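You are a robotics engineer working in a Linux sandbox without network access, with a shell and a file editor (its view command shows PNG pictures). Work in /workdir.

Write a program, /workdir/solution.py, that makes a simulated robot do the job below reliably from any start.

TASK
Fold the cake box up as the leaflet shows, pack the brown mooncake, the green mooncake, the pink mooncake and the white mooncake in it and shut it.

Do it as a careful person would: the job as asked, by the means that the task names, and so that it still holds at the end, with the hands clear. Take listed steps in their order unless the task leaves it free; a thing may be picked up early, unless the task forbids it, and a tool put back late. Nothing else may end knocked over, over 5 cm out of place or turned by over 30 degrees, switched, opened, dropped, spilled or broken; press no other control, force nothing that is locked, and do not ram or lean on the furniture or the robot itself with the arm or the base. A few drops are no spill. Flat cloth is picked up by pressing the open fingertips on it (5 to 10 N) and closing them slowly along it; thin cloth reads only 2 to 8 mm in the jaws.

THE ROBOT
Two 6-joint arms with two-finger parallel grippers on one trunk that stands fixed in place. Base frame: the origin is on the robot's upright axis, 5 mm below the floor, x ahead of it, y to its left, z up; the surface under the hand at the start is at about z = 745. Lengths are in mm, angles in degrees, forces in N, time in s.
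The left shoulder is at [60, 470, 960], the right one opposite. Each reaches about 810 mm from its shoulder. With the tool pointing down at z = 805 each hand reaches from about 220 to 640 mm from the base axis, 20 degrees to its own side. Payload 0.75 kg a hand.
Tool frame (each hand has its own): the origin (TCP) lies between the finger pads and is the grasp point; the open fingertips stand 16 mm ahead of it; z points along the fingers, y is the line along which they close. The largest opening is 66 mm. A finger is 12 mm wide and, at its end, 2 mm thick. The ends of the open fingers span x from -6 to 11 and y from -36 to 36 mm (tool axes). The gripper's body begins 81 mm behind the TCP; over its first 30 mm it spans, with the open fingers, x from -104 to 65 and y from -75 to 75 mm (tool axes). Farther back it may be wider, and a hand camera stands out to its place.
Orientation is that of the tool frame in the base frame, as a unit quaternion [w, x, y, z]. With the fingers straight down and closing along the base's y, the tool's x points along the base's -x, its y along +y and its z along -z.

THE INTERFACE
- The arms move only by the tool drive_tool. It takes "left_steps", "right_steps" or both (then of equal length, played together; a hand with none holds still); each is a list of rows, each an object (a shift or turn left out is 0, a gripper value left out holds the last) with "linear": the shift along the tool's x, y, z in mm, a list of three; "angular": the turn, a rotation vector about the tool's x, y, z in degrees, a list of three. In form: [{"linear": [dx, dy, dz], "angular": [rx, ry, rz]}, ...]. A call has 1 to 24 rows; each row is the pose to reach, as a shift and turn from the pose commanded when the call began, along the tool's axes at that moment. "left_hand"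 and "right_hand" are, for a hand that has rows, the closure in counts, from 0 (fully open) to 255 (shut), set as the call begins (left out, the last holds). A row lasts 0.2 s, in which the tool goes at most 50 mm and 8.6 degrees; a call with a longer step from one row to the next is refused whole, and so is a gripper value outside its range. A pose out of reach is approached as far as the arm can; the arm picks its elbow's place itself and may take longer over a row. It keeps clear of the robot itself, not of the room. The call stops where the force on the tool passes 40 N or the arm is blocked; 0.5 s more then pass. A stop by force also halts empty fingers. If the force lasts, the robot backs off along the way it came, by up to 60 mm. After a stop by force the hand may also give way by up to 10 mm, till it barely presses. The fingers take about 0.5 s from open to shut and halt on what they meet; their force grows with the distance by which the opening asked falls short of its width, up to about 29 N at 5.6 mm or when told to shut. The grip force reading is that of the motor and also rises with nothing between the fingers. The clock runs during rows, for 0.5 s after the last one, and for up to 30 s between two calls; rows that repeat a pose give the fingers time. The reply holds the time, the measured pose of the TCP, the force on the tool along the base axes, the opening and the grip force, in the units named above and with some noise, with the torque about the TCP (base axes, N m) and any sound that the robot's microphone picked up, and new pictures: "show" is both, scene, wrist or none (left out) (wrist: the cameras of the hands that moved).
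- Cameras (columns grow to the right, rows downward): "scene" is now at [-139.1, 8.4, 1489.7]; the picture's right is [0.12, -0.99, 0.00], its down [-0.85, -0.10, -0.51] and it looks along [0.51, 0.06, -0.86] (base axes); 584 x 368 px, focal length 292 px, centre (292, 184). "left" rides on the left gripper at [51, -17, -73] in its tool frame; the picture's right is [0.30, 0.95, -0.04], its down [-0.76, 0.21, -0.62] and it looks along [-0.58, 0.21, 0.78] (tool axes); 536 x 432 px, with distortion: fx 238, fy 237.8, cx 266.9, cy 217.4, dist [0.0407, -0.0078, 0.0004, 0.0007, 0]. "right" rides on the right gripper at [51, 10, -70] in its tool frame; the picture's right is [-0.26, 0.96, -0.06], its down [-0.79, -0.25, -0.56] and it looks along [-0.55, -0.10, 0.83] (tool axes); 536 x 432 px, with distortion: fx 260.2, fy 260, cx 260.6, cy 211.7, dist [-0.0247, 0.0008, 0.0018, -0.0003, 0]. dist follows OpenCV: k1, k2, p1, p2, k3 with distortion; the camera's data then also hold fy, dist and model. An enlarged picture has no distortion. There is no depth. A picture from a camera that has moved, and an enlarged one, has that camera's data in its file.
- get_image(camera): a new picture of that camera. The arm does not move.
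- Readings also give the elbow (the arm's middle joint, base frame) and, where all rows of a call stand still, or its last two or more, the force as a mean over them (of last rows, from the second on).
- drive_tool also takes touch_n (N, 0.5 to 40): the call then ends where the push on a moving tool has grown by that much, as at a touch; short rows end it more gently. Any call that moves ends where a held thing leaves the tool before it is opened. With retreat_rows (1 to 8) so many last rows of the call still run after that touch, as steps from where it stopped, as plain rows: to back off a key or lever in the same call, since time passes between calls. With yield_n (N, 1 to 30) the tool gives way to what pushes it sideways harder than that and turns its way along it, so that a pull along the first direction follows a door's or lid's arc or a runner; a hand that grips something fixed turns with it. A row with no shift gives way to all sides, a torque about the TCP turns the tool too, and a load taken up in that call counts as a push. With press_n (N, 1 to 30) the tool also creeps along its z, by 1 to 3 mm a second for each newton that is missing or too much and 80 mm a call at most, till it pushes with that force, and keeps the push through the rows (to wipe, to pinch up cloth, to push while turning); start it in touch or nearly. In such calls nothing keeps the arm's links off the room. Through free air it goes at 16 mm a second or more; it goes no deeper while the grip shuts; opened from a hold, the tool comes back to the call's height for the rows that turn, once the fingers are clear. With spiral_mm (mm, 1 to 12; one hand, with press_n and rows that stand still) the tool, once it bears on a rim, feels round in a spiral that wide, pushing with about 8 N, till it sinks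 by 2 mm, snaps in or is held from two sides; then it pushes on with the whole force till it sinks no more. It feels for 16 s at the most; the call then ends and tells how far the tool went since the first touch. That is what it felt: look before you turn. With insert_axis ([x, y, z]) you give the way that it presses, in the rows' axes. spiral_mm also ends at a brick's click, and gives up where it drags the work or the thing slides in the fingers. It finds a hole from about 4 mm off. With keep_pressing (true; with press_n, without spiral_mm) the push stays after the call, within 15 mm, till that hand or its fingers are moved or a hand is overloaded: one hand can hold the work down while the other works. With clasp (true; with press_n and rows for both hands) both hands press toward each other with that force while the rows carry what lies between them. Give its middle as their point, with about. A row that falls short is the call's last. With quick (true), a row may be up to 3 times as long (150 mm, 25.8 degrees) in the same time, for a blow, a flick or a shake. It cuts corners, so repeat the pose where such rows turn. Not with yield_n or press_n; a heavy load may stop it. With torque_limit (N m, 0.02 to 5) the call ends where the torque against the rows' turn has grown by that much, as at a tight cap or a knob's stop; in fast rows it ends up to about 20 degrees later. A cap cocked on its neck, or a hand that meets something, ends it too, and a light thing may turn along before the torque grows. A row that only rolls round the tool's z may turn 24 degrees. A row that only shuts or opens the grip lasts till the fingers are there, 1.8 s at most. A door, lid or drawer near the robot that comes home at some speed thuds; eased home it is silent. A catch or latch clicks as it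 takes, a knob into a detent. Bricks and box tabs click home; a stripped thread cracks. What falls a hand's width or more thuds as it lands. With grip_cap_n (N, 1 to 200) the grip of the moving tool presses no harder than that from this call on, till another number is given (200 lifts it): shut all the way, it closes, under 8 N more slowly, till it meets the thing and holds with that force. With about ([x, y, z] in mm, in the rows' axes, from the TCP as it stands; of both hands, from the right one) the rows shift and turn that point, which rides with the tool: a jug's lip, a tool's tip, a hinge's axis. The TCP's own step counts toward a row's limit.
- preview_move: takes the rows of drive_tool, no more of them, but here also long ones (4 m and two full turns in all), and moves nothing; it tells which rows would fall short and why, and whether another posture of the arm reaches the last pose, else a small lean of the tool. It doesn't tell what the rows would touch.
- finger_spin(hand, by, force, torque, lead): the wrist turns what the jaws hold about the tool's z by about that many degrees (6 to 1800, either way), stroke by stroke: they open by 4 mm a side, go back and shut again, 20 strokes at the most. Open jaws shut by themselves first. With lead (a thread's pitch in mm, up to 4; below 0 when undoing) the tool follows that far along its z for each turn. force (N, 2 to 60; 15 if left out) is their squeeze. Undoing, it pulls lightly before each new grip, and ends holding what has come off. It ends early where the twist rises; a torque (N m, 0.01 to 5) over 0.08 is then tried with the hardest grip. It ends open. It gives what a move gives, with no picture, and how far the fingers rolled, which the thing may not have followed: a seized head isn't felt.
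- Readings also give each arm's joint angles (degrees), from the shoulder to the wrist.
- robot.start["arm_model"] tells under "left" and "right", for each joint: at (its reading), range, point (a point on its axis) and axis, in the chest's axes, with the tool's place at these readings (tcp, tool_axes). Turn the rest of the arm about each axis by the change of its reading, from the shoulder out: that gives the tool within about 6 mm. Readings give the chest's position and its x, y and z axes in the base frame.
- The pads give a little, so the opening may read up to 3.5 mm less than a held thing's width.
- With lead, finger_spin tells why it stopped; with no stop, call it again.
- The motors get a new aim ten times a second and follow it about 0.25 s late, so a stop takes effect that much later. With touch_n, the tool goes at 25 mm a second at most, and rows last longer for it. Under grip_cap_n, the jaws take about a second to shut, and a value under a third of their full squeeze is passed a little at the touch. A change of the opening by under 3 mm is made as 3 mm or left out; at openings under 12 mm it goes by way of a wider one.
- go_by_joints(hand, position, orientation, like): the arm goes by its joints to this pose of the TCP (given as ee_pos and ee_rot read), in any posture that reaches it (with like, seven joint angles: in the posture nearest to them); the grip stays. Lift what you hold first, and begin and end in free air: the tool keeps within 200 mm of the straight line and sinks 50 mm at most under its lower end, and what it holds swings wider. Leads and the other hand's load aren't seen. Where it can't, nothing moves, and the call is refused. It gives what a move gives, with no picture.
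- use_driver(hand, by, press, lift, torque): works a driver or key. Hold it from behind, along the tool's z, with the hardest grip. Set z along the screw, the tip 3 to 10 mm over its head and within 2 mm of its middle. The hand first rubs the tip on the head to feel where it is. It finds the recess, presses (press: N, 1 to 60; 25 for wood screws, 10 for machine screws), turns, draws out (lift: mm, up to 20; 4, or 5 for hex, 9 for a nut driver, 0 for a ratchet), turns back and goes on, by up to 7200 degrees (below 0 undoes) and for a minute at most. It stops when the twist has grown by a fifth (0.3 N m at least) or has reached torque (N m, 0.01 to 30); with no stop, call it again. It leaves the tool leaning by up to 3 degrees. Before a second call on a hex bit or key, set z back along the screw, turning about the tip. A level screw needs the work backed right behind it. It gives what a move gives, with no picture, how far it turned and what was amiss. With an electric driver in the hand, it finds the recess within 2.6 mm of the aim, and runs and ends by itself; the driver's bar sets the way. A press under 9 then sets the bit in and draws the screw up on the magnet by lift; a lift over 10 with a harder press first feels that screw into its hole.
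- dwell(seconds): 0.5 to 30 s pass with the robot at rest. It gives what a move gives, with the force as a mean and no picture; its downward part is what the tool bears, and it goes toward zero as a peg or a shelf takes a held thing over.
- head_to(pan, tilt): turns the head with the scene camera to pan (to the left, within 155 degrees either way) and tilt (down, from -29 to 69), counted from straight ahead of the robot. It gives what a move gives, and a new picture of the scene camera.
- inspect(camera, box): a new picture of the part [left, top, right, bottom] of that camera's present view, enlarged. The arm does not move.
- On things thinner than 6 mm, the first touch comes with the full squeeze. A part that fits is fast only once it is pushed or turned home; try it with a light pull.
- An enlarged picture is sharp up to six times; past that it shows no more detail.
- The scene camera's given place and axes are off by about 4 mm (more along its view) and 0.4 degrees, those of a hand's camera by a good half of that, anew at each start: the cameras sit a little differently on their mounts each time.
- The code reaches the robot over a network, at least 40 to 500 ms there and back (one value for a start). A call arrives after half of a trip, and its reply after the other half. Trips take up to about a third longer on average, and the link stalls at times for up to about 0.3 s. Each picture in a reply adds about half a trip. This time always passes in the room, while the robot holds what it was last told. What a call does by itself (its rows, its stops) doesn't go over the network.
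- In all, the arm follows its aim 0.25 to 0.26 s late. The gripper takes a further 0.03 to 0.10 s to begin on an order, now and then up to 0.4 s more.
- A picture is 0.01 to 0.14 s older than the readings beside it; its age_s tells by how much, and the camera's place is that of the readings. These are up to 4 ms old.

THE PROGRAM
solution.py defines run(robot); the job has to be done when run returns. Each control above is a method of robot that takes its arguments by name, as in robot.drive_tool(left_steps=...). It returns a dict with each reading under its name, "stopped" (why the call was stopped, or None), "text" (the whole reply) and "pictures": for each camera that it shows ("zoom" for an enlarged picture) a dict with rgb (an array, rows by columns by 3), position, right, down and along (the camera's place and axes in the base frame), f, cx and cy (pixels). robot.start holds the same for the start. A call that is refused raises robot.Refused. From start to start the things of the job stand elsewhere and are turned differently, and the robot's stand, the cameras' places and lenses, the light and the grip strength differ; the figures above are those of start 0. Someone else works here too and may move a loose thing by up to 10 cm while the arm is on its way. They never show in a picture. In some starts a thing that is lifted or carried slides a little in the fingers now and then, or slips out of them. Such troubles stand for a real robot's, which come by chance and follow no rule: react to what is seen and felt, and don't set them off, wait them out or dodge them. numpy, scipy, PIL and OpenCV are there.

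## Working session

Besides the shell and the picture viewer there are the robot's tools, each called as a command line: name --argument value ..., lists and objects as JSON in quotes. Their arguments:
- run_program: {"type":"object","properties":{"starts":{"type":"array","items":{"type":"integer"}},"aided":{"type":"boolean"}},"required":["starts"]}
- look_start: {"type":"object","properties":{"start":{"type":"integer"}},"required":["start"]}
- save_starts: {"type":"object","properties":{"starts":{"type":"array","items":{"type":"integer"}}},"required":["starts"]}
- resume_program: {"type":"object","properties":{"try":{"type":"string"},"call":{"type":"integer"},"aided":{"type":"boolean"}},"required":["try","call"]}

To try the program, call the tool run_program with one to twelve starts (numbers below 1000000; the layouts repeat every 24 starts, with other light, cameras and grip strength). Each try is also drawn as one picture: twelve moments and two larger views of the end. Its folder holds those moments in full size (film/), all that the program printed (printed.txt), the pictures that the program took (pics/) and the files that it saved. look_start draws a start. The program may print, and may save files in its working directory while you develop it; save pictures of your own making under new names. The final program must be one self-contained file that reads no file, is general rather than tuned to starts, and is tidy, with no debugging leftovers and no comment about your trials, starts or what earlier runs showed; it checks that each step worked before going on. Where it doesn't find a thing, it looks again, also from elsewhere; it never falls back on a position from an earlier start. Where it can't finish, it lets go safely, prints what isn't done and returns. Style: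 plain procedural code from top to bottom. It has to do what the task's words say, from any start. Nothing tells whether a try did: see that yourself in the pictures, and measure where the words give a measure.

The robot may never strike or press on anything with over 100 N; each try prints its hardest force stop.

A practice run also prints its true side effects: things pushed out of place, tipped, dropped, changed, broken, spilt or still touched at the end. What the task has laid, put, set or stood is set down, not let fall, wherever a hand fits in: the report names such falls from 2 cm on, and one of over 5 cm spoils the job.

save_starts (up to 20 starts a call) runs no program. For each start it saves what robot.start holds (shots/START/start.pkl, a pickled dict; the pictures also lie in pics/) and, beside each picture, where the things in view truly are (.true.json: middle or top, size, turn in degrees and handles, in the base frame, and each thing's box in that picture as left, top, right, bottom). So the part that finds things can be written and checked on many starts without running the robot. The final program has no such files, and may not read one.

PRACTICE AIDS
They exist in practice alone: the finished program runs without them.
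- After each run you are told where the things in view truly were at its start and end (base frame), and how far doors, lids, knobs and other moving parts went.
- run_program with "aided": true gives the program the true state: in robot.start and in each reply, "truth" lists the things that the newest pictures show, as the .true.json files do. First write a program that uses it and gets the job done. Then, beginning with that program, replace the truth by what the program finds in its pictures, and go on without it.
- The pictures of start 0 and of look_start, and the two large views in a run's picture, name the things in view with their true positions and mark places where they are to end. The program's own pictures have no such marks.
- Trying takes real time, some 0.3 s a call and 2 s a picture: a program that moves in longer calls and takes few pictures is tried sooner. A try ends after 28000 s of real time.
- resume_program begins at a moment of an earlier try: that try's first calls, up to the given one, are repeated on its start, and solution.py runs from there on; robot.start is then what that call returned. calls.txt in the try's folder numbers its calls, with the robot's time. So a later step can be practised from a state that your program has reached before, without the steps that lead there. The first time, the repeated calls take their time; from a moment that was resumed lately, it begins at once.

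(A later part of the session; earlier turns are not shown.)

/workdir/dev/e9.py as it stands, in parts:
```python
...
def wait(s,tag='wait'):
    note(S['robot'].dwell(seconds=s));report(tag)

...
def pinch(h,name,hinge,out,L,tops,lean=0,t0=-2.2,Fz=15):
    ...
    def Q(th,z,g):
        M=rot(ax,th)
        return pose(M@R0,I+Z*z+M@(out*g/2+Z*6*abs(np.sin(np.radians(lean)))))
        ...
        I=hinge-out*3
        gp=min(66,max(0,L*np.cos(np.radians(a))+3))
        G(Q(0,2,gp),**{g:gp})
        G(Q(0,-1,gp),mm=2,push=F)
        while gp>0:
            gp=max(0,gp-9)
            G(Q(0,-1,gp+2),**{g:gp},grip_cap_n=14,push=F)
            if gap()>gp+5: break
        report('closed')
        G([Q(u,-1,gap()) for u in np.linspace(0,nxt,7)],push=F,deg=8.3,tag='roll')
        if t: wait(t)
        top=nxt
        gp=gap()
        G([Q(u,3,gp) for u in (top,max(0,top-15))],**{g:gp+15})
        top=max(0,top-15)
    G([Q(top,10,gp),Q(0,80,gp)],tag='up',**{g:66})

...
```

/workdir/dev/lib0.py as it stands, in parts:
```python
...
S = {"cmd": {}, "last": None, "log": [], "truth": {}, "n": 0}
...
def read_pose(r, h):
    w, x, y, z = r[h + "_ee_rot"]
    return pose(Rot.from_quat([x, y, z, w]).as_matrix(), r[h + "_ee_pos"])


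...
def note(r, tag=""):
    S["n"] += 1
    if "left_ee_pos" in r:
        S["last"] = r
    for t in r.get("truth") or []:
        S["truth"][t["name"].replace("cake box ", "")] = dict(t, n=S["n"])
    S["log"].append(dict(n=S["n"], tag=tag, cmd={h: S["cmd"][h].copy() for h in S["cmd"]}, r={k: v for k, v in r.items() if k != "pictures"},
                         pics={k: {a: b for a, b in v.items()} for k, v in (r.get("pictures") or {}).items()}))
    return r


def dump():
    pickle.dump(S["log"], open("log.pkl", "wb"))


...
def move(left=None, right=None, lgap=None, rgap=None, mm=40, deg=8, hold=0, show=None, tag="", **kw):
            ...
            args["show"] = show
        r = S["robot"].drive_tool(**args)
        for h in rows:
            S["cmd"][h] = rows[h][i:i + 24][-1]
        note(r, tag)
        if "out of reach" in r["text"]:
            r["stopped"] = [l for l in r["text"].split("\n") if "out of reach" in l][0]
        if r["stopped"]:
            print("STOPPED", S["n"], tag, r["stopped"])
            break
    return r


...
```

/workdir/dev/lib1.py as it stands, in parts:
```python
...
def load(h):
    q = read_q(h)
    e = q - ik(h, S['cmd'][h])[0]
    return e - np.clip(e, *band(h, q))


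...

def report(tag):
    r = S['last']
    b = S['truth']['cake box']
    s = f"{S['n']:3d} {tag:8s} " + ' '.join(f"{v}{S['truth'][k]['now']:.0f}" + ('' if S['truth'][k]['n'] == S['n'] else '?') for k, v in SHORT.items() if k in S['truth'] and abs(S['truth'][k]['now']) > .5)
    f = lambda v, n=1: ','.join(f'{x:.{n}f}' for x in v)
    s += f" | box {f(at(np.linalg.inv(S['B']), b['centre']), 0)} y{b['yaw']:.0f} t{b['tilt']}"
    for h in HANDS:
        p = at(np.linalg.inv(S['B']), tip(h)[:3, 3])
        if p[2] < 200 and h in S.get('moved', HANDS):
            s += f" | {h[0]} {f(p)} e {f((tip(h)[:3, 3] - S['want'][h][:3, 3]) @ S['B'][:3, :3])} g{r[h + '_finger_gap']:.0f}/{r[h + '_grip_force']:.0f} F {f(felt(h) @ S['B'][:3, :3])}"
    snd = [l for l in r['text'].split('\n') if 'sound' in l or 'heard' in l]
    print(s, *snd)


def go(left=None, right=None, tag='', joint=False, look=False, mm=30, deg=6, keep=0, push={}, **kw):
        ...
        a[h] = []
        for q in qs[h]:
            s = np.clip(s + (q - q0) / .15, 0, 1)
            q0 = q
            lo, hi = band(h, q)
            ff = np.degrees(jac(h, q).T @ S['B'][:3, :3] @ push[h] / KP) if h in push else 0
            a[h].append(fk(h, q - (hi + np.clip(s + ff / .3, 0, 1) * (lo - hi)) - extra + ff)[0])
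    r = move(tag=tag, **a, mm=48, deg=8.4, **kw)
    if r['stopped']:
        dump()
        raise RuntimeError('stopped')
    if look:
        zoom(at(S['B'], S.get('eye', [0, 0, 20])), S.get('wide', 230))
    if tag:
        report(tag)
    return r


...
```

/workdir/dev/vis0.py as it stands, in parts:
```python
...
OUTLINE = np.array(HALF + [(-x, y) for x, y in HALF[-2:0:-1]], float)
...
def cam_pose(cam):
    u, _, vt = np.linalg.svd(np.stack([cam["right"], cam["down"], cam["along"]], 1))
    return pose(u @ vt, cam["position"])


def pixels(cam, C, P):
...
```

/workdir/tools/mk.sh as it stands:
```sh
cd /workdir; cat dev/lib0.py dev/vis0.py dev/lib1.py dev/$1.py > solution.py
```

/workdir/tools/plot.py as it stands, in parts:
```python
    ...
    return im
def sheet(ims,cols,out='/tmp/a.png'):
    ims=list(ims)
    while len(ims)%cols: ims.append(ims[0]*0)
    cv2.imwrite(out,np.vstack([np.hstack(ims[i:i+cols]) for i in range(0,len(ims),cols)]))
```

run_program --starts '[13]' --aided true

```text
start 13: the program crashed; ended at 42 s after 27 calls; force stops 0; side effects: cake box is still touched; cake box left side is still touched; picture: runs/021_start13/film.png
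truly, at the start (base frame, mm): cake box middle [433.0, 76.0, 742.0], turned 20.0 degrees; brown mooncake middle [263.0, -230.0, 755.0], turned 6.0 degrees; cake box inside top [433.0, 77.0, 744.0], turned 20.0 degrees; green mooncake middle [437.0, -328.0, 755.0], turned -60.0 degrees; pink mooncake middle [557.0, -183.0, 755.0], turned 54.0 degrees; white mooncake middle [360.0, -149.0, 755.0], turned 117.0 degrees; cake box left side middle [328.0, 37.0, 742.0], turned to -0.0 degrees (shut 90.0, open 0.0); cake box left back ear middle [293.0, 133.0, 742.0], turned to 0.0 degrees (shut 90.0, open 0.0); cake box left front ear middle [363.0, -59.0, 742.0], turned to -0.0 degrees (shut 90.0, open 0.0); cake box back wall middle [398.0, 172.0, 742.0], turned to -0.0 degrees (shut 90.0, open 0.0); cake box left lid wing middle [269.0, 231.0, 742.0], turned to 0.0 degrees (shut 90.0, open 0.0); cake box front wall middle [468.0, -21.0, 742.0], turned to -0.0 degrees (shut 90.0, open 0.0); cake box wall top middle [478.0, -48.0, 742.0], turned to -0.0 degrees (shut 90.0, open 0.0); cake box lid middle [365.0, 263.0, 742.0], turned to 0.0 degrees (shut 90.0, open 0.0); cake box inner wall middle [488.0, -74.0, 742.0], turned to -0.0 degrees (shut 90.0, open 0.0); cake box right side middle [539.0, 114.0, 742.0], turned to -0.0 degrees (shut 90.0, open 0.0)
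truly, at the end (base frame, mm): cake box middle [448.0, 78.0, 742.0], turned 21.0 degrees; brown mooncake middle [263.0, -230.0, 755.0], turned 6.0 degrees; cake box inside top [448.0, 79.0, 744.0], turned 21.0 degrees; green mooncake middle [437.0, -328.0, 755.0], turned -60.0 degrees; pink mooncake middle [557.0, -183.0, 755.0], turned 54.0 degrees; white mooncake middle [360.0, -149.0, 755.0], turned 117.0 degrees; cake box left side middle [364.0, 45.0, 768.0], turned to 82.8 degrees (shut 90.0, open 0.0); cake box left back ear middle [328.0, 140.0, 767.0], turned to 0.0 degrees (shut 90.0, open 0.0); cake box back wall middle [411.0, 173.0, 742.0], turned to 0.1 degrees (shut 90.0, open 0.0); cake box left front ear middle [402.0, -50.0, 768.0], turned to 0.0 degrees (shut 90.0, open 0.0); cake box front wall middle [485.0, -18.0, 742.0], turned to 0.1 degrees (shut 90.0, open 0.0); cake box wall top middle [496.0, -44.0, 742.0], turned to 0.0 degrees (shut 90.0, open 0.0); cake box left lid wing middle [280.0, 230.0, 742.0], turned to 0.0 degrees (shut 90.0, open 0.0); cake box inner wall middle [506.0, -71.0, 742.0], turned to 0.0 degrees (shut 90.0, open 0.0); cake box lid middle [376.0, 264.0, 742.0], turned to -0.1 degrees (shut 90.0, open 0.0); cake box right side middle [553.0, 118.0, 742.0], turned to 0.0 degrees (shut 90.0, open 0.0)
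truly, parts that move: cake box left side turns from 90 (shut) to 0 (open) degrees: -0 at the start, -0 to 82.8 on the way, 82.8 at the end; cake box left back ear turns from 90 (shut) to 0 (open) degrees: 0 at the start, 0 to 0 on the way, 0 at the end; cake box left front ear turns from 90 (shut) to 0 (open) degrees: -0 at the start, -0 to -0 on the way, 0 at the end; cake box back wall turns from 90 (shut) to 0 (open) degrees: -0 at the start, -0 to 0.1 on the way, 0.1 at the end; cake box left lid wing turns from 90 (shut) to 0 (open) degrees: 0 at the start, 0 to 0 on the way, 0 at the end; cake box front wall turns from 90 (shut) to 0 (open) degrees: -0 at the start, -0 to 0.1 on the way, 0.1 at the end; cake box wall top turns from 90 (shut) to 0 (open) degrees: -0 at the start, -0 to -0 on the way, 0 at the end; cake box lid turns from 90 (shut) to 0 (open) degrees: 0 at the start, -0.1 to 0 on the way, -0.1 at the end
 10 roll     LS44 | box 1,-1,-2 y20 t0 | l -99.5,22.0,16.2 e 1.3,0.8,-0.6 g57/7 F -0.1,-0.7,6.4
 13 back     LS17 | box 0,0,-2 y20 t0 | l -116.2,17.7,4.8 e -1.7,-2.3,-0.2 g66/0 F -0.1,0.3,2.3
 16 closed   LS17 | box 0,0,-2 y20 t0 | l -110.0,21.1,-0.6 e -3.9,1.1,0.4 g50/14 F -0.9,1.8,17.6
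 17 roll     LS62 | box 1,-0,-2 y21 t0 | l -102.4,20.0,16.5 e -1.4,-0.0,-0.0 g46/7 F -0.8,1.0,10.9
 20 back     LS29 | box 0,0,-2 y21 t0 | l -116.9,18.4,5.9 e -2.4,-1.6,0.9 g66/0 F 0.1,-0.6,-0.2
STOPPED 27  stopped in row 1 (left hand): the held thing left the tool; the commanded pose is now the measured one
Traceback (most recent call last):
  File "solution.py", line 487, in run
    pinch("left",'left side',(-86.5,20),(-1,0),51.5,[(45,0),(45,0),(20,0),(20,10),(35,0),(50,0)])
    ~~~~~^^^^^^^^^^^^^^^^^^^^^^^^^^^^^^^^^^^^^^^^^^^^^^^^^^^^^^^^^^^^^^^^^^^^^^^^^^^^^^^^^^^^^^^^
  File "solution.py", line 473, in pinch
    G(Q(0,-1,gp+2),**{g:gp},grip_cap_n=14,push=F)
    ~^^^^^^^^^^^^^^^^^^^^^^^^^^^^^^^^^^^^^^^^^^^^
  File "solution.py", line 448, in <lambda>
    G=lambda T,**kw:go(**{h:T},**kw)
                    ~~^^^^^^^^^^^^^^
  File "solution.py", line 407, in go
    raise RuntimeError('stopped')
RuntimeError: stopped
```

```bash
cd /workdir && python3 - <<'EOF'
s=open('dev/lib1.py').read()
s=s.replace("""    if r['stopped']:
        dump()""","""    if r['stopped'] and 'left the tool' in r['stopped']:
        for h in S['moved']:
            S['cmd'][h] = read_pose(r, h)
    elif r['stopped']:
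        dump()""")
open('dev/lib1.py','w').write(s)
EOF
sh tools/mk.sh e9
```

```text
(no output)
```

run_program --starts '[13]' --aided true

```text
start 13: the program crashed; ended at 102 s after 65 calls; force stops 0; side effects: cake box is still touched; cake box left side is still touched; picture: runs/022_start13/film.png
truly, at the start (base frame, mm): cake box middle [433.0, 76.0, 742.0], turned 20.0 degrees; brown mooncake middle [263.0, -230.0, 755.0], turned 6.0 degrees; cake box inside top [433.0, 77.0, 744.0], turned 20.0 degrees; green mooncake middle [437.0, -328.0, 755.0], turned -60.0 degrees; pink mooncake middle [557.0, -183.0, 755.0], turned 54.0 degrees; white mooncake middle [360.0, -149.0, 755.0], turned 117.0 degrees; cake box left side middle [328.0, 37.0, 742.0], turned to -0.0 degrees (shut 90.0, open 0.0); cake box left back ear middle [293.0, 133.0, 742.0], turned to 0.0 degrees (shut 90.0, open 0.0); cake box left front ear middle [363.0, -59.0, 742.0], turned to -0.0 degrees (shut 90.0, open 0.0); cake box back wall middle [398.0, 172.0, 742.0], turned to -0.0 degrees (shut 90.0, open 0.0); cake box left lid wing middle [269.0, 231.0, 742.0], turned to 0.0 degrees (shut 90.0, open 0.0); cake box front wall middle [468.0, -21.0, 742.0], turned to -0.0 degrees (shut 90.0, open 0.0); cake box wall top middle [478.0, -48.0, 742.0], turned to -0.0 degrees (shut 90.0, open 0.0); cake box lid middle [365.0, 263.0, 742.0], turned to 0.0 degrees (shut 90.0, open 0.0); cake box inner wall middle [488.0, -74.0, 742.0], turned to -0.0 degrees (shut 90.0, open 0.0); cake box right side middle [539.0, 114.0, 742.0], turned to -0.0 degrees (shut 90.0, open 0.0)
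truly, at the end (base frame, mm): cake box middle [490.0, 85.0, 742.0], turned 24.0 degrees; brown mooncake middle [263.0, -230.0, 755.0], turned 6.0 degrees; cake box inside top [489.0, 86.0, 744.0], turned 24.0 degrees; green mooncake middle [437.0, -328.0, 755.0], turned -60.0 degrees; pink mooncake middle [557.0, -183.0, 755.0], turned 54.0 degrees; white mooncake middle [360.0, -149.0, 755.0], turned 117.0 degrees; cake box left side middle [422.0, 55.0, 765.0], turned to 119.0 degrees (shut 90.0, open 0.0); cake box left back ear middle [381.0, 148.0, 764.0], turned to -0.0 degrees (shut 90.0, open 0.0); cake box back wall middle [448.0, 178.0, 742.0], turned to 0.0 degrees (shut 90.0, open 0.0); cake box left front ear middle [464.0, -39.0, 765.0], turned to -0.0 degrees (shut 90.0, open 0.0); cake box front wall middle [531.0, -9.0, 742.0], turned to 0.1 degrees (shut 90.0, open 0.0); cake box wall top middle [543.0, -35.0, 742.0], turned to 0.0 degrees (shut 90.0, open 0.0); cake box left lid wing middle [315.0, 228.0, 742.0], turned to 0.6 degrees (shut 90.0, open 0.0); cake box right side middle [592.0, 130.0, 742.0], turned to 0.1 degrees (shut 90.0, open 0.0); cake box inner wall middle [555.0, -61.0, 742.0], turned to -0.0 degrees (shut 90.0, open 0.0); cake box lid middle [409.0, 267.0, 742.0], turned to -0.0 degrees (shut 90.0, open 0.0)
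truly, parts that move: cake box left side turns from 90 (shut) to 0 (open) degrees: -0 at the start, -0 to 123.5 on the way, 119 at the end; cake box left back ear turns from 90 (shut) to 0 (open) degrees: 0 at the start, 0 to 0 on the way, -0 at the end; cake box left front ear turns from 90 (shut) to 0 (open) degrees: -0 at the start, -0 to -0 on the way, -0 at the end; cake box back wall turns from 90 (shut) to 0 (open) degrees: -0 at the start, -0 to 0.1 on the way, 0 at the end; cake box left lid wing turns from 90 (shut) to 0 (open) degrees: 0 at the start, 0 to 0.6 on the way, 0.6 at the end; cake box front wall turns from 90 (shut) to 0 (open) degrees: -0 at the start, -0 to 0.1 on the way, 0.1 at the end; cake box wall top turns from 90 (shut) to 0 (open) degrees: -0 at the start, -0 to -0 on the way, 0 at the end; cake box lid turns from 90 (shut) to 0 (open) degrees: 0 at the start, -0.1 to 0 on the way, -0 at the end
,0,-2 y22 t0 | l -107.4,22.2,-0.5 e -3.0,2.2,0.5 g45/14 F -0.9,1.6,16.2
 24 roll     LS75 LW1 | box 1,-2,-2 y22 t0 | l -98.7,20.7,15.0 e 0.8,0.7,0.0 g42/6 F -0.2,0.5,11.5
 27 back     LS36 LW1 | box 0,0,-2 y23 t0 | l -116.5,19.5,6.0 e -2.0,-0.5,1.0 g66/0 F -0.1,-0.3,0.6
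 34 closed   LS88 LW1 | box -1,0,-2 y23 t0 | l -87.2,20.8,-0.4 e -2.7,0.8,0.6 g2/14 F -0.4,-0.2,14.1
 35 roll     LS104 LW1 | box 0,0,-2 y23 t0 | l -87.0,20.9,0.3 e -2.4,0.9,0.9 g3/14 F -0.4,-0.3,9.5
 38 back     LS51 LW1 | box 0,0,-2 y23 t0 | l -114.9,19.2,6.3 e -0.4,-0.8,1.3 g66/0 F -0.0,-0.0,0.1
 44 closed   LS88 LW1 | box 0,0,-2 y23 t0 | l -86.4,23.1,-0.6 e -1.9,3.1,0.4 g2/15 F 0.0,-0.4,11.7
 45 roll     LS103 LW1 | box 0,0,-2 y23 t0 | l -86.2,23.2,0.1 e -1.6,3.2,0.7 g3/16 F -0.2,-0.2,9.8
 46 wait     LS106 LW1 | box 1,-0,-2 y23 t0 | l -85.8,22.8,0.2 e -1.3,2.8,0.8 g2/15 F -0.0,-0.3,11.8
 49 back     LS60 LW1 | box 0,0,-2 y23 t0 | l -114.7,18.8,8.7 e -0.2,-1.2,3.7 g66/0 F 0.0,-0.2,-0.1
 55 closed   LS90 LW1 | box -1,1,-2 y23 t0 | l -86.1,20.9,-0.7 e -1.6,0.9,0.3 g4/13 F -0.2,-0.1,13.9
 56 roll     LS124 LW1 | box 0,1,-2 y23 t0 | l -84.9,21.4,0.7 e 0.1,1.4,0.7 g2/13 F -0.1,0.4,12.4
 59 back     LS65 LW1 | box -1,0,-2 y23 t0 | l -115.6,18.7,6.6 e -1.1,-1.3,1.6 g66/0 F -0.2,0.6,2.1
 64 closed   LS91 LW1 | box 1,1,-2 y23 t0 | l -85.0,21.9,-0.5 e -0.5,1.9,0.5 g2/14 F 0.0,0.0,13.5
  LIMIT left [ 34.3  80.6  22.5  41.9 104.9 -31.9] 602.9303536981731
STOPPED 65 roll left hand out of reach, approached as far as the arm can: row 12 (row 12: joint 2 at its end (1 is at the shoulder); short by 4.0 mm and 5.0 degrees)
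Traceback (most recent call last):
  File "solution.py", line 490, in run
    pinch("left",'left side',(-86.5,20),(-1,0),51.5,[(45,0),(45,0),(20,0),(20,10),(35,0),(50,0)])
    ~~~~~^^^^^^^^^^^^^^^^^^^^^^^^^^^^^^^^^^^^^^^^^^^^^^^^^^^^^^^^^^^^^^^^^^^^^^^^^^^^^^^^^^^^^^^^
  File "solution.py", line 479, in pinch
    G([Q(u,-1,gap()) for u in np.linspace(0,nxt,7)],push=F,deg=8.3,tag='roll')
    ~^^^^^^^^^^^^^^^^^^^^^^^^^^^^^^^^^^^^^^^^^^^^^^^^^^^^^^^^^^^^^^^^^^^^^^^^^
  File "solution.py", line 451, in <lambda>
    G=lambda T,**kw:go(**{h:T},**kw)
                    ~~^^^^^^^^^^^^^^
  File "solution.py", line 410, in go
    raise RuntimeError('stopped')
RuntimeError: stopped
```

```bash
cd /workdir && python3 - <<'EOF'
s=open('dev/e9.py').read()
s=s.replace("        if t: wait(t)","        for k in range(int(np.ceil(t/30))): note(S['robot'].dwell(seconds=min(t,30)))\n        if t: report(f'held{t}')")
s=s.replace("[(45,0),(45,0),(20,0),(20,10),(35,0),(50,0)]","[(45,10),(20,0),(20,5),(20,15),(20,30),(20,60),(20,180),(42,60)]")
s=s.replace("        report('closed')\n","").replace("def report","def report")
s=s.replace("G(Q(0,-1,gp+2),**{g:gp}","G(Q(0,-1,gp+5),**{g:gp}")
open('dev/e9.py','w').write(s)
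s=open('dev/lib0.py').read()
s=s.replace('''print("STOPPED", S["n"], tag, r["stopped"])''','''print("STOPPED", S["n"], tag, r["stopped"].replace("; the commanded pose is now the measured one", ""))''')
open('dev/lib0.py','w').write(s)
EOF
sh tools/mk.sh e9
```

```text
(no output)
```

run_program --starts '[13]' --aided true

```text
start 13: the program crashed; ended at 428 s after 99 calls; force stops 0; side effects: cake box is still touched; cake box left side is still touched; picture: runs/023_start13/film.png
truly, at the start (base frame, mm): cake box middle [433.0, 76.0, 742.0], turned 20.0 degrees; brown mooncake middle [263.0, -230.0, 755.0], turned 6.0 degrees; cake box inside top [433.0, 77.0, 744.0], turned 20.0 degrees; green mooncake middle [437.0, -328.0, 755.0], turned -60.0 degrees; pink mooncake middle [557.0, -183.0, 755.0], turned 54.0 degrees; white mooncake middle [360.0, -149.0, 755.0], turned 117.0 degrees; cake box left side middle [328.0, 37.0, 742.0], turned to -0.0 degrees (shut 90.0, open 0.0); cake box left back ear middle [293.0, 133.0, 742.0], turned to 0.0 degrees (shut 90.0, open 0.0); cake box left front ear middle [363.0, -59.0, 742.0], turned to -0.0 degrees (shut 90.0, open 0.0); cake box back wall middle [398.0, 172.0, 742.0], turned to -0.0 degrees (shut 90.0, open 0.0); cake box left lid wing middle [269.0, 231.0, 742.0], turned to 0.0 degrees (shut 90.0, open 0.0); cake box front wall middle [468.0, -21.0, 742.0], turned to -0.0 degrees (shut 90.0, open 0.0); cake box wall top middle [478.0, -48.0, 742.0], turned to -0.0 degrees (shut 90.0, open 0.0); cake box lid middle [365.0, 263.0, 742.0], turned to 0.0 degrees (shut 90.0, open 0.0); cake box inner wall middle [488.0, -74.0, 742.0], turned to -0.0 degrees (shut 90.0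, open 0.0); cake box right side middle [539.0, 114.0, 742.0], turned to -0.0 degrees (shut 90.0, open 0.0)
truly, at the end (base frame, mm): cake box middle [484.0, 74.0, 742.0], turned 21.0 degrees; brown mooncake middle [263.0, -230.0, 755.0], turned 6.0 degrees; cake box inside top [483.0, 76.0, 744.0], turned 21.0 degrees; green mooncake middle [437.0, -328.0, 755.0], turned -60.0 degrees; pink mooncake middle [557.0, -183.0, 755.0], turned 54.0 degrees; white mooncake middle [360.0, -149.0, 755.0], turned 117.0 degrees; cake box left side middle [415.0, 48.0, 765.0], turned to 119.2 degrees (shut 90.0, open 0.0); cake box left back ear middle [378.0, 143.0, 764.0], turned to 0.0 degrees (shut 90.0, open 0.0); cake box back wall middle [447.0, 170.0, 742.0], turned to 0.0 degrees (shut 90.0, open 0.0); cake box left front ear middle [451.0, -48.0, 764.0], turned to -0.0 degrees (shut 90.0, open 0.0); cake box front wall middle [520.0, -21.0, 742.0], turned to 0.0 degrees (shut 90.0, open 0.0); cake box wall top middle [531.0, -48.0, 742.0], turned to 0.0 degrees (shut 90.0, open 0.0); cake box left lid wing middle [317.0, 227.0, 742.0], turned to 0.0 degrees (shut 90.0, open 0.0); cake box right side middle [589.0, 114.0, 742.0], turned to 0.0 degrees (shut 90.0, open 0.0); cake box inner wall middle [541.0, -75.0, 742.0], turned to 0.0 degrees (shut 90.0, open 0.0); cake box lid middle [413.0, 260.0, 742.0], turned to -0.0 degrees (shut 90.0, open 0.0)
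truly, parts that move: cake box left side turns from 90 (shut) to 0 (open) degrees: -0 at the start, -0 to 119.2 on the way, 119.2 at the end; cake box left back ear turns from 90 (shut) to 0 (open) degrees: 0 at the start, 0 to 0 on the way, 0 at the end; cake box left front ear turns from 90 (shut) to 0 (open) degrees: -0 at the start, -0 to -0 on the way, -0 at the end; cake box back wall turns from 90 (shut) to 0 (open) degrees: -0 at the start, -0.1 to -0 on the way, 0 at the end; cake box left lid wing turns from 90 (shut) to 0 (open) degrees: 0 at the start, 0 to 0 on the way, 0 at the end; cake box front wall turns from 90 (shut) to 0 (open) degrees: -0 at the start, -0 to 0.2 on the way, 0 at the end; cake box wall top turns from 90 (shut) to 0 (open) degrees: -0 at the start, -0 to -0 on the way, 0 at the end; cake box lid turns from 90 (shut) to 0 (open) degrees: 0 at the start, 0 to 0 on the way, -0 at the end
l -87.6,22.8,0.3 e -3.0,2.8,0.9 g2/14 F -0.7,0.7,9.8
 41 held5    LS106 | box -1,-1,-2 y21 t0 | l -87.3,22.4,0.3 e -2.7,2.4,0.9 g2/14 F -0.5,0.4,11.7
 44 back     LS59 | box 0,-0,-2 y21 t0 | l -115.2,18.9,5.9 e -0.7,-1.1,0.9 g66/0 F -0.0,0.1,1.0
 51 roll     LS104 | box 0,1,-2 y21 t0 | l -86.5,23.8,0.2 e -2.0,3.8,0.8 g3/13 F -0.7,1.5,10.9
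 52 held15   LS106 | box 1,-0,-2 y21 t0 | l -85.8,22.6,0.2 e -1.2,2.6,0.8 g2/12 F -0.4,1.0,14.0
 55 back     LS61 | box 0,0,-2 y21 t0 | l -113.7,17.2,9.9 e 0.8,-2.8,4.9 g66/0 F -0.2,0.9,3.9
 62 roll     LS109 | box 0,1,-2 y21 t0 | l -85.1,20.7,0.3 e 0.4,0.7,0.5 g2/14 F 0.2,-0.7,12.9
 63 held30   LS109 | box 1,-0,-2 y21 t0 | l -85.2,20.4,0.3 e 0.3,0.4,0.5 g2/13 F 0.3,-1.0,15.5
 66 back     LS62 | box 0,0,-2 y21 t0 | l -115.7,18.5,6.1 e -1.2,-1.5,1.1 g66/0 F 0.0,-0.2,-0.1
 73 roll     LS108 | box -1,-1,-2 y21 t0 | l -87.8,22.7,0.1 e -3.0,2.7,0.6 g2/23 F -0.9,1.5,12.0
 75 held60   LS108 | box -0,-3,-2 y21 t0 | l -86.0,19.5,0.3 e -1.2,-0.5,0.8 g2/14 F -0.0,-0.8,12.3
 78 back     LS62 | box 0,-0,-2 y21 t0 | l -114.4,18.4,7.1 e 0.1,-1.6,2.1 g66/0 F -0.1,0.2,1.7
 84 roll     LS107 | box -2,-0,-2 y20 t0 | l -88.6,22.0,0.2 e -3.8,2.0,0.7 g2/13 F -0.8,0.6,10.4
 90 held180  LS108 | box -0,-3,-2 y21 t0 | l -86.6,18.9,0.3 e -1.9,-1.1,0.8 g2/14 F -0.1,-0.6,14.5
 93 back     LS64 | box 0,-0,-2 y21 t0 | l -114.1,19.3,4.7 e 0.4,-0.7,-0.3 g66/0 F 0.0,0.1,1.0
STOPPED 99 roll left hand out of reach, approached as far as the arm can: row 7 (row 7: joint 2 at its end (1 is at the shoulder); short by 3.0 mm and 4.0 degrees)
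Traceback (most recent call last):
  File "solution.py", line 490, in run
    pinch("left",'left side',(-86.5,20),(-1,0),51.5,[(45,10),(20,0),(20,5),(20,15),(20,30),(20,60),(20,180),(42,60)])
    ~~~~~^^^^^^^^^^^^^^^^^^^^^^^^^^^^^^^^^^^^^^^^^^^^^^^^^^^^^^^^^^^^^^^^^^^^^^^^^^^^^^^^^^^^^^^^^^^^^^^^^^^^^^^^^^^^
  File "solution.py", line 478, in pinch
    G([Q(u,-1,gap()) for u in np.linspace(0,nxt,7)],push=F,deg=8.3,tag='roll')
    ~^^^^^^^^^^^^^^^^^^^^^^^^^^^^^^^^^^^^^^^^^^^^^^^^^^^^^^^^^^^^^^^^^^^^^^^^^
  File "solution.py", line 451, in <lambda>
    G=lambda T,**kw:go(**{h:T},**kw)
                    ~~^^^^^^^^^^^^^^
  File "solution.py", line 410, in go
    raise RuntimeError('stopped')
RuntimeError: stopped
```

```bash
cd /workdir && cat > /tmp/o.py <<'EOF'
import pickle,json
exec(open('/workdir/dev/lib0.py').read());exec(open('/workdir/dev/vis0.py').read())
ims=[]
for st in range(24):
    s=pickle.load(open(f'shots/{st}/start.pkl','rb'));cam=s['pictures']['scene']
    t=json.load(open(f'shots/{st}/pics/000_scene.true.json'))['things']
    z=745
    k=5
    xs=np.arange(1000,100,-k);ys=np.arange(1000,-650,-k)
    G=np.stack(list(np.meshgrid(xs,ys,indexing='ij'))+[np.full((len(xs),len(ys)),z)],-1)
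    uv=pixels(cam,cam_pose(cam),G).astype(np.float32)
    im=cv2.remap(cam['rgb'],uv[...,0],uv[...,1],cv2.INTER_LINEAR)[...,::-1].copy()
    f=lambda x,y:(int((1000-y)/k),int((1000-x)/k))
    for sy in (470,-470): cv2.circle(im,f(60,sy),590//k,(0,255,255))
    cv2.polylines(im,[np.array([f(x+390,y+100) for x,y in OUTLINE])],True,(255,255,0))
    cv2.putText(im,str(st),(2,14),0,.5,(0,255,0))
    ims.append(im)
cv2.imwrite('/tmp/a.png',np.vstack([np.hstack(ims[i:i+4]) for i in range(0,24,4)]))
print(s['arm_model']['left'])
EOF
python3 /tmp/o.py
```

```text
{'at': [25.49, 5.05, 0.0, 91.56, 0.06, 84.62, 25.33], 'range': [[-175.0, 175.0], [-104.0, 70.0], [0.0, 0.0], [2.0, 178.0], [-175.0, 175.0], [-105.0, 126.0], [-175.0, 175.0]], 'point': [[60.0, 470.0, -48.1], [60.0, 470.0, 0.0], [60.0, 470.0, 0.0], [137.4, 433.1, 293.6], [316.7, 347.6, 270.6], [406.4, 304.9, 259.0], [404.3, 305.8, 154.3]], 'axis': [[0.0, 0.0, -1.0], [0.4303, 0.9027, 0.0], [0.0, 0.0, 0.0], [0.4303, 0.9027, 0.0], [-0.8967, 0.4274, 0.1152], [0.4302, 0.9027, -0.001], [0.0199, -0.0084, 0.9998]], 'slides': [False, False, False, False, False, False, False], 'tcp': [402.5, 306.6, 59.3], 'tool_axes': [[-0.9998, 0.0018, 0.0191], [0.0019, 1.0, 0.0084], [-0.0191, 0.0084, -0.9998]]}
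```

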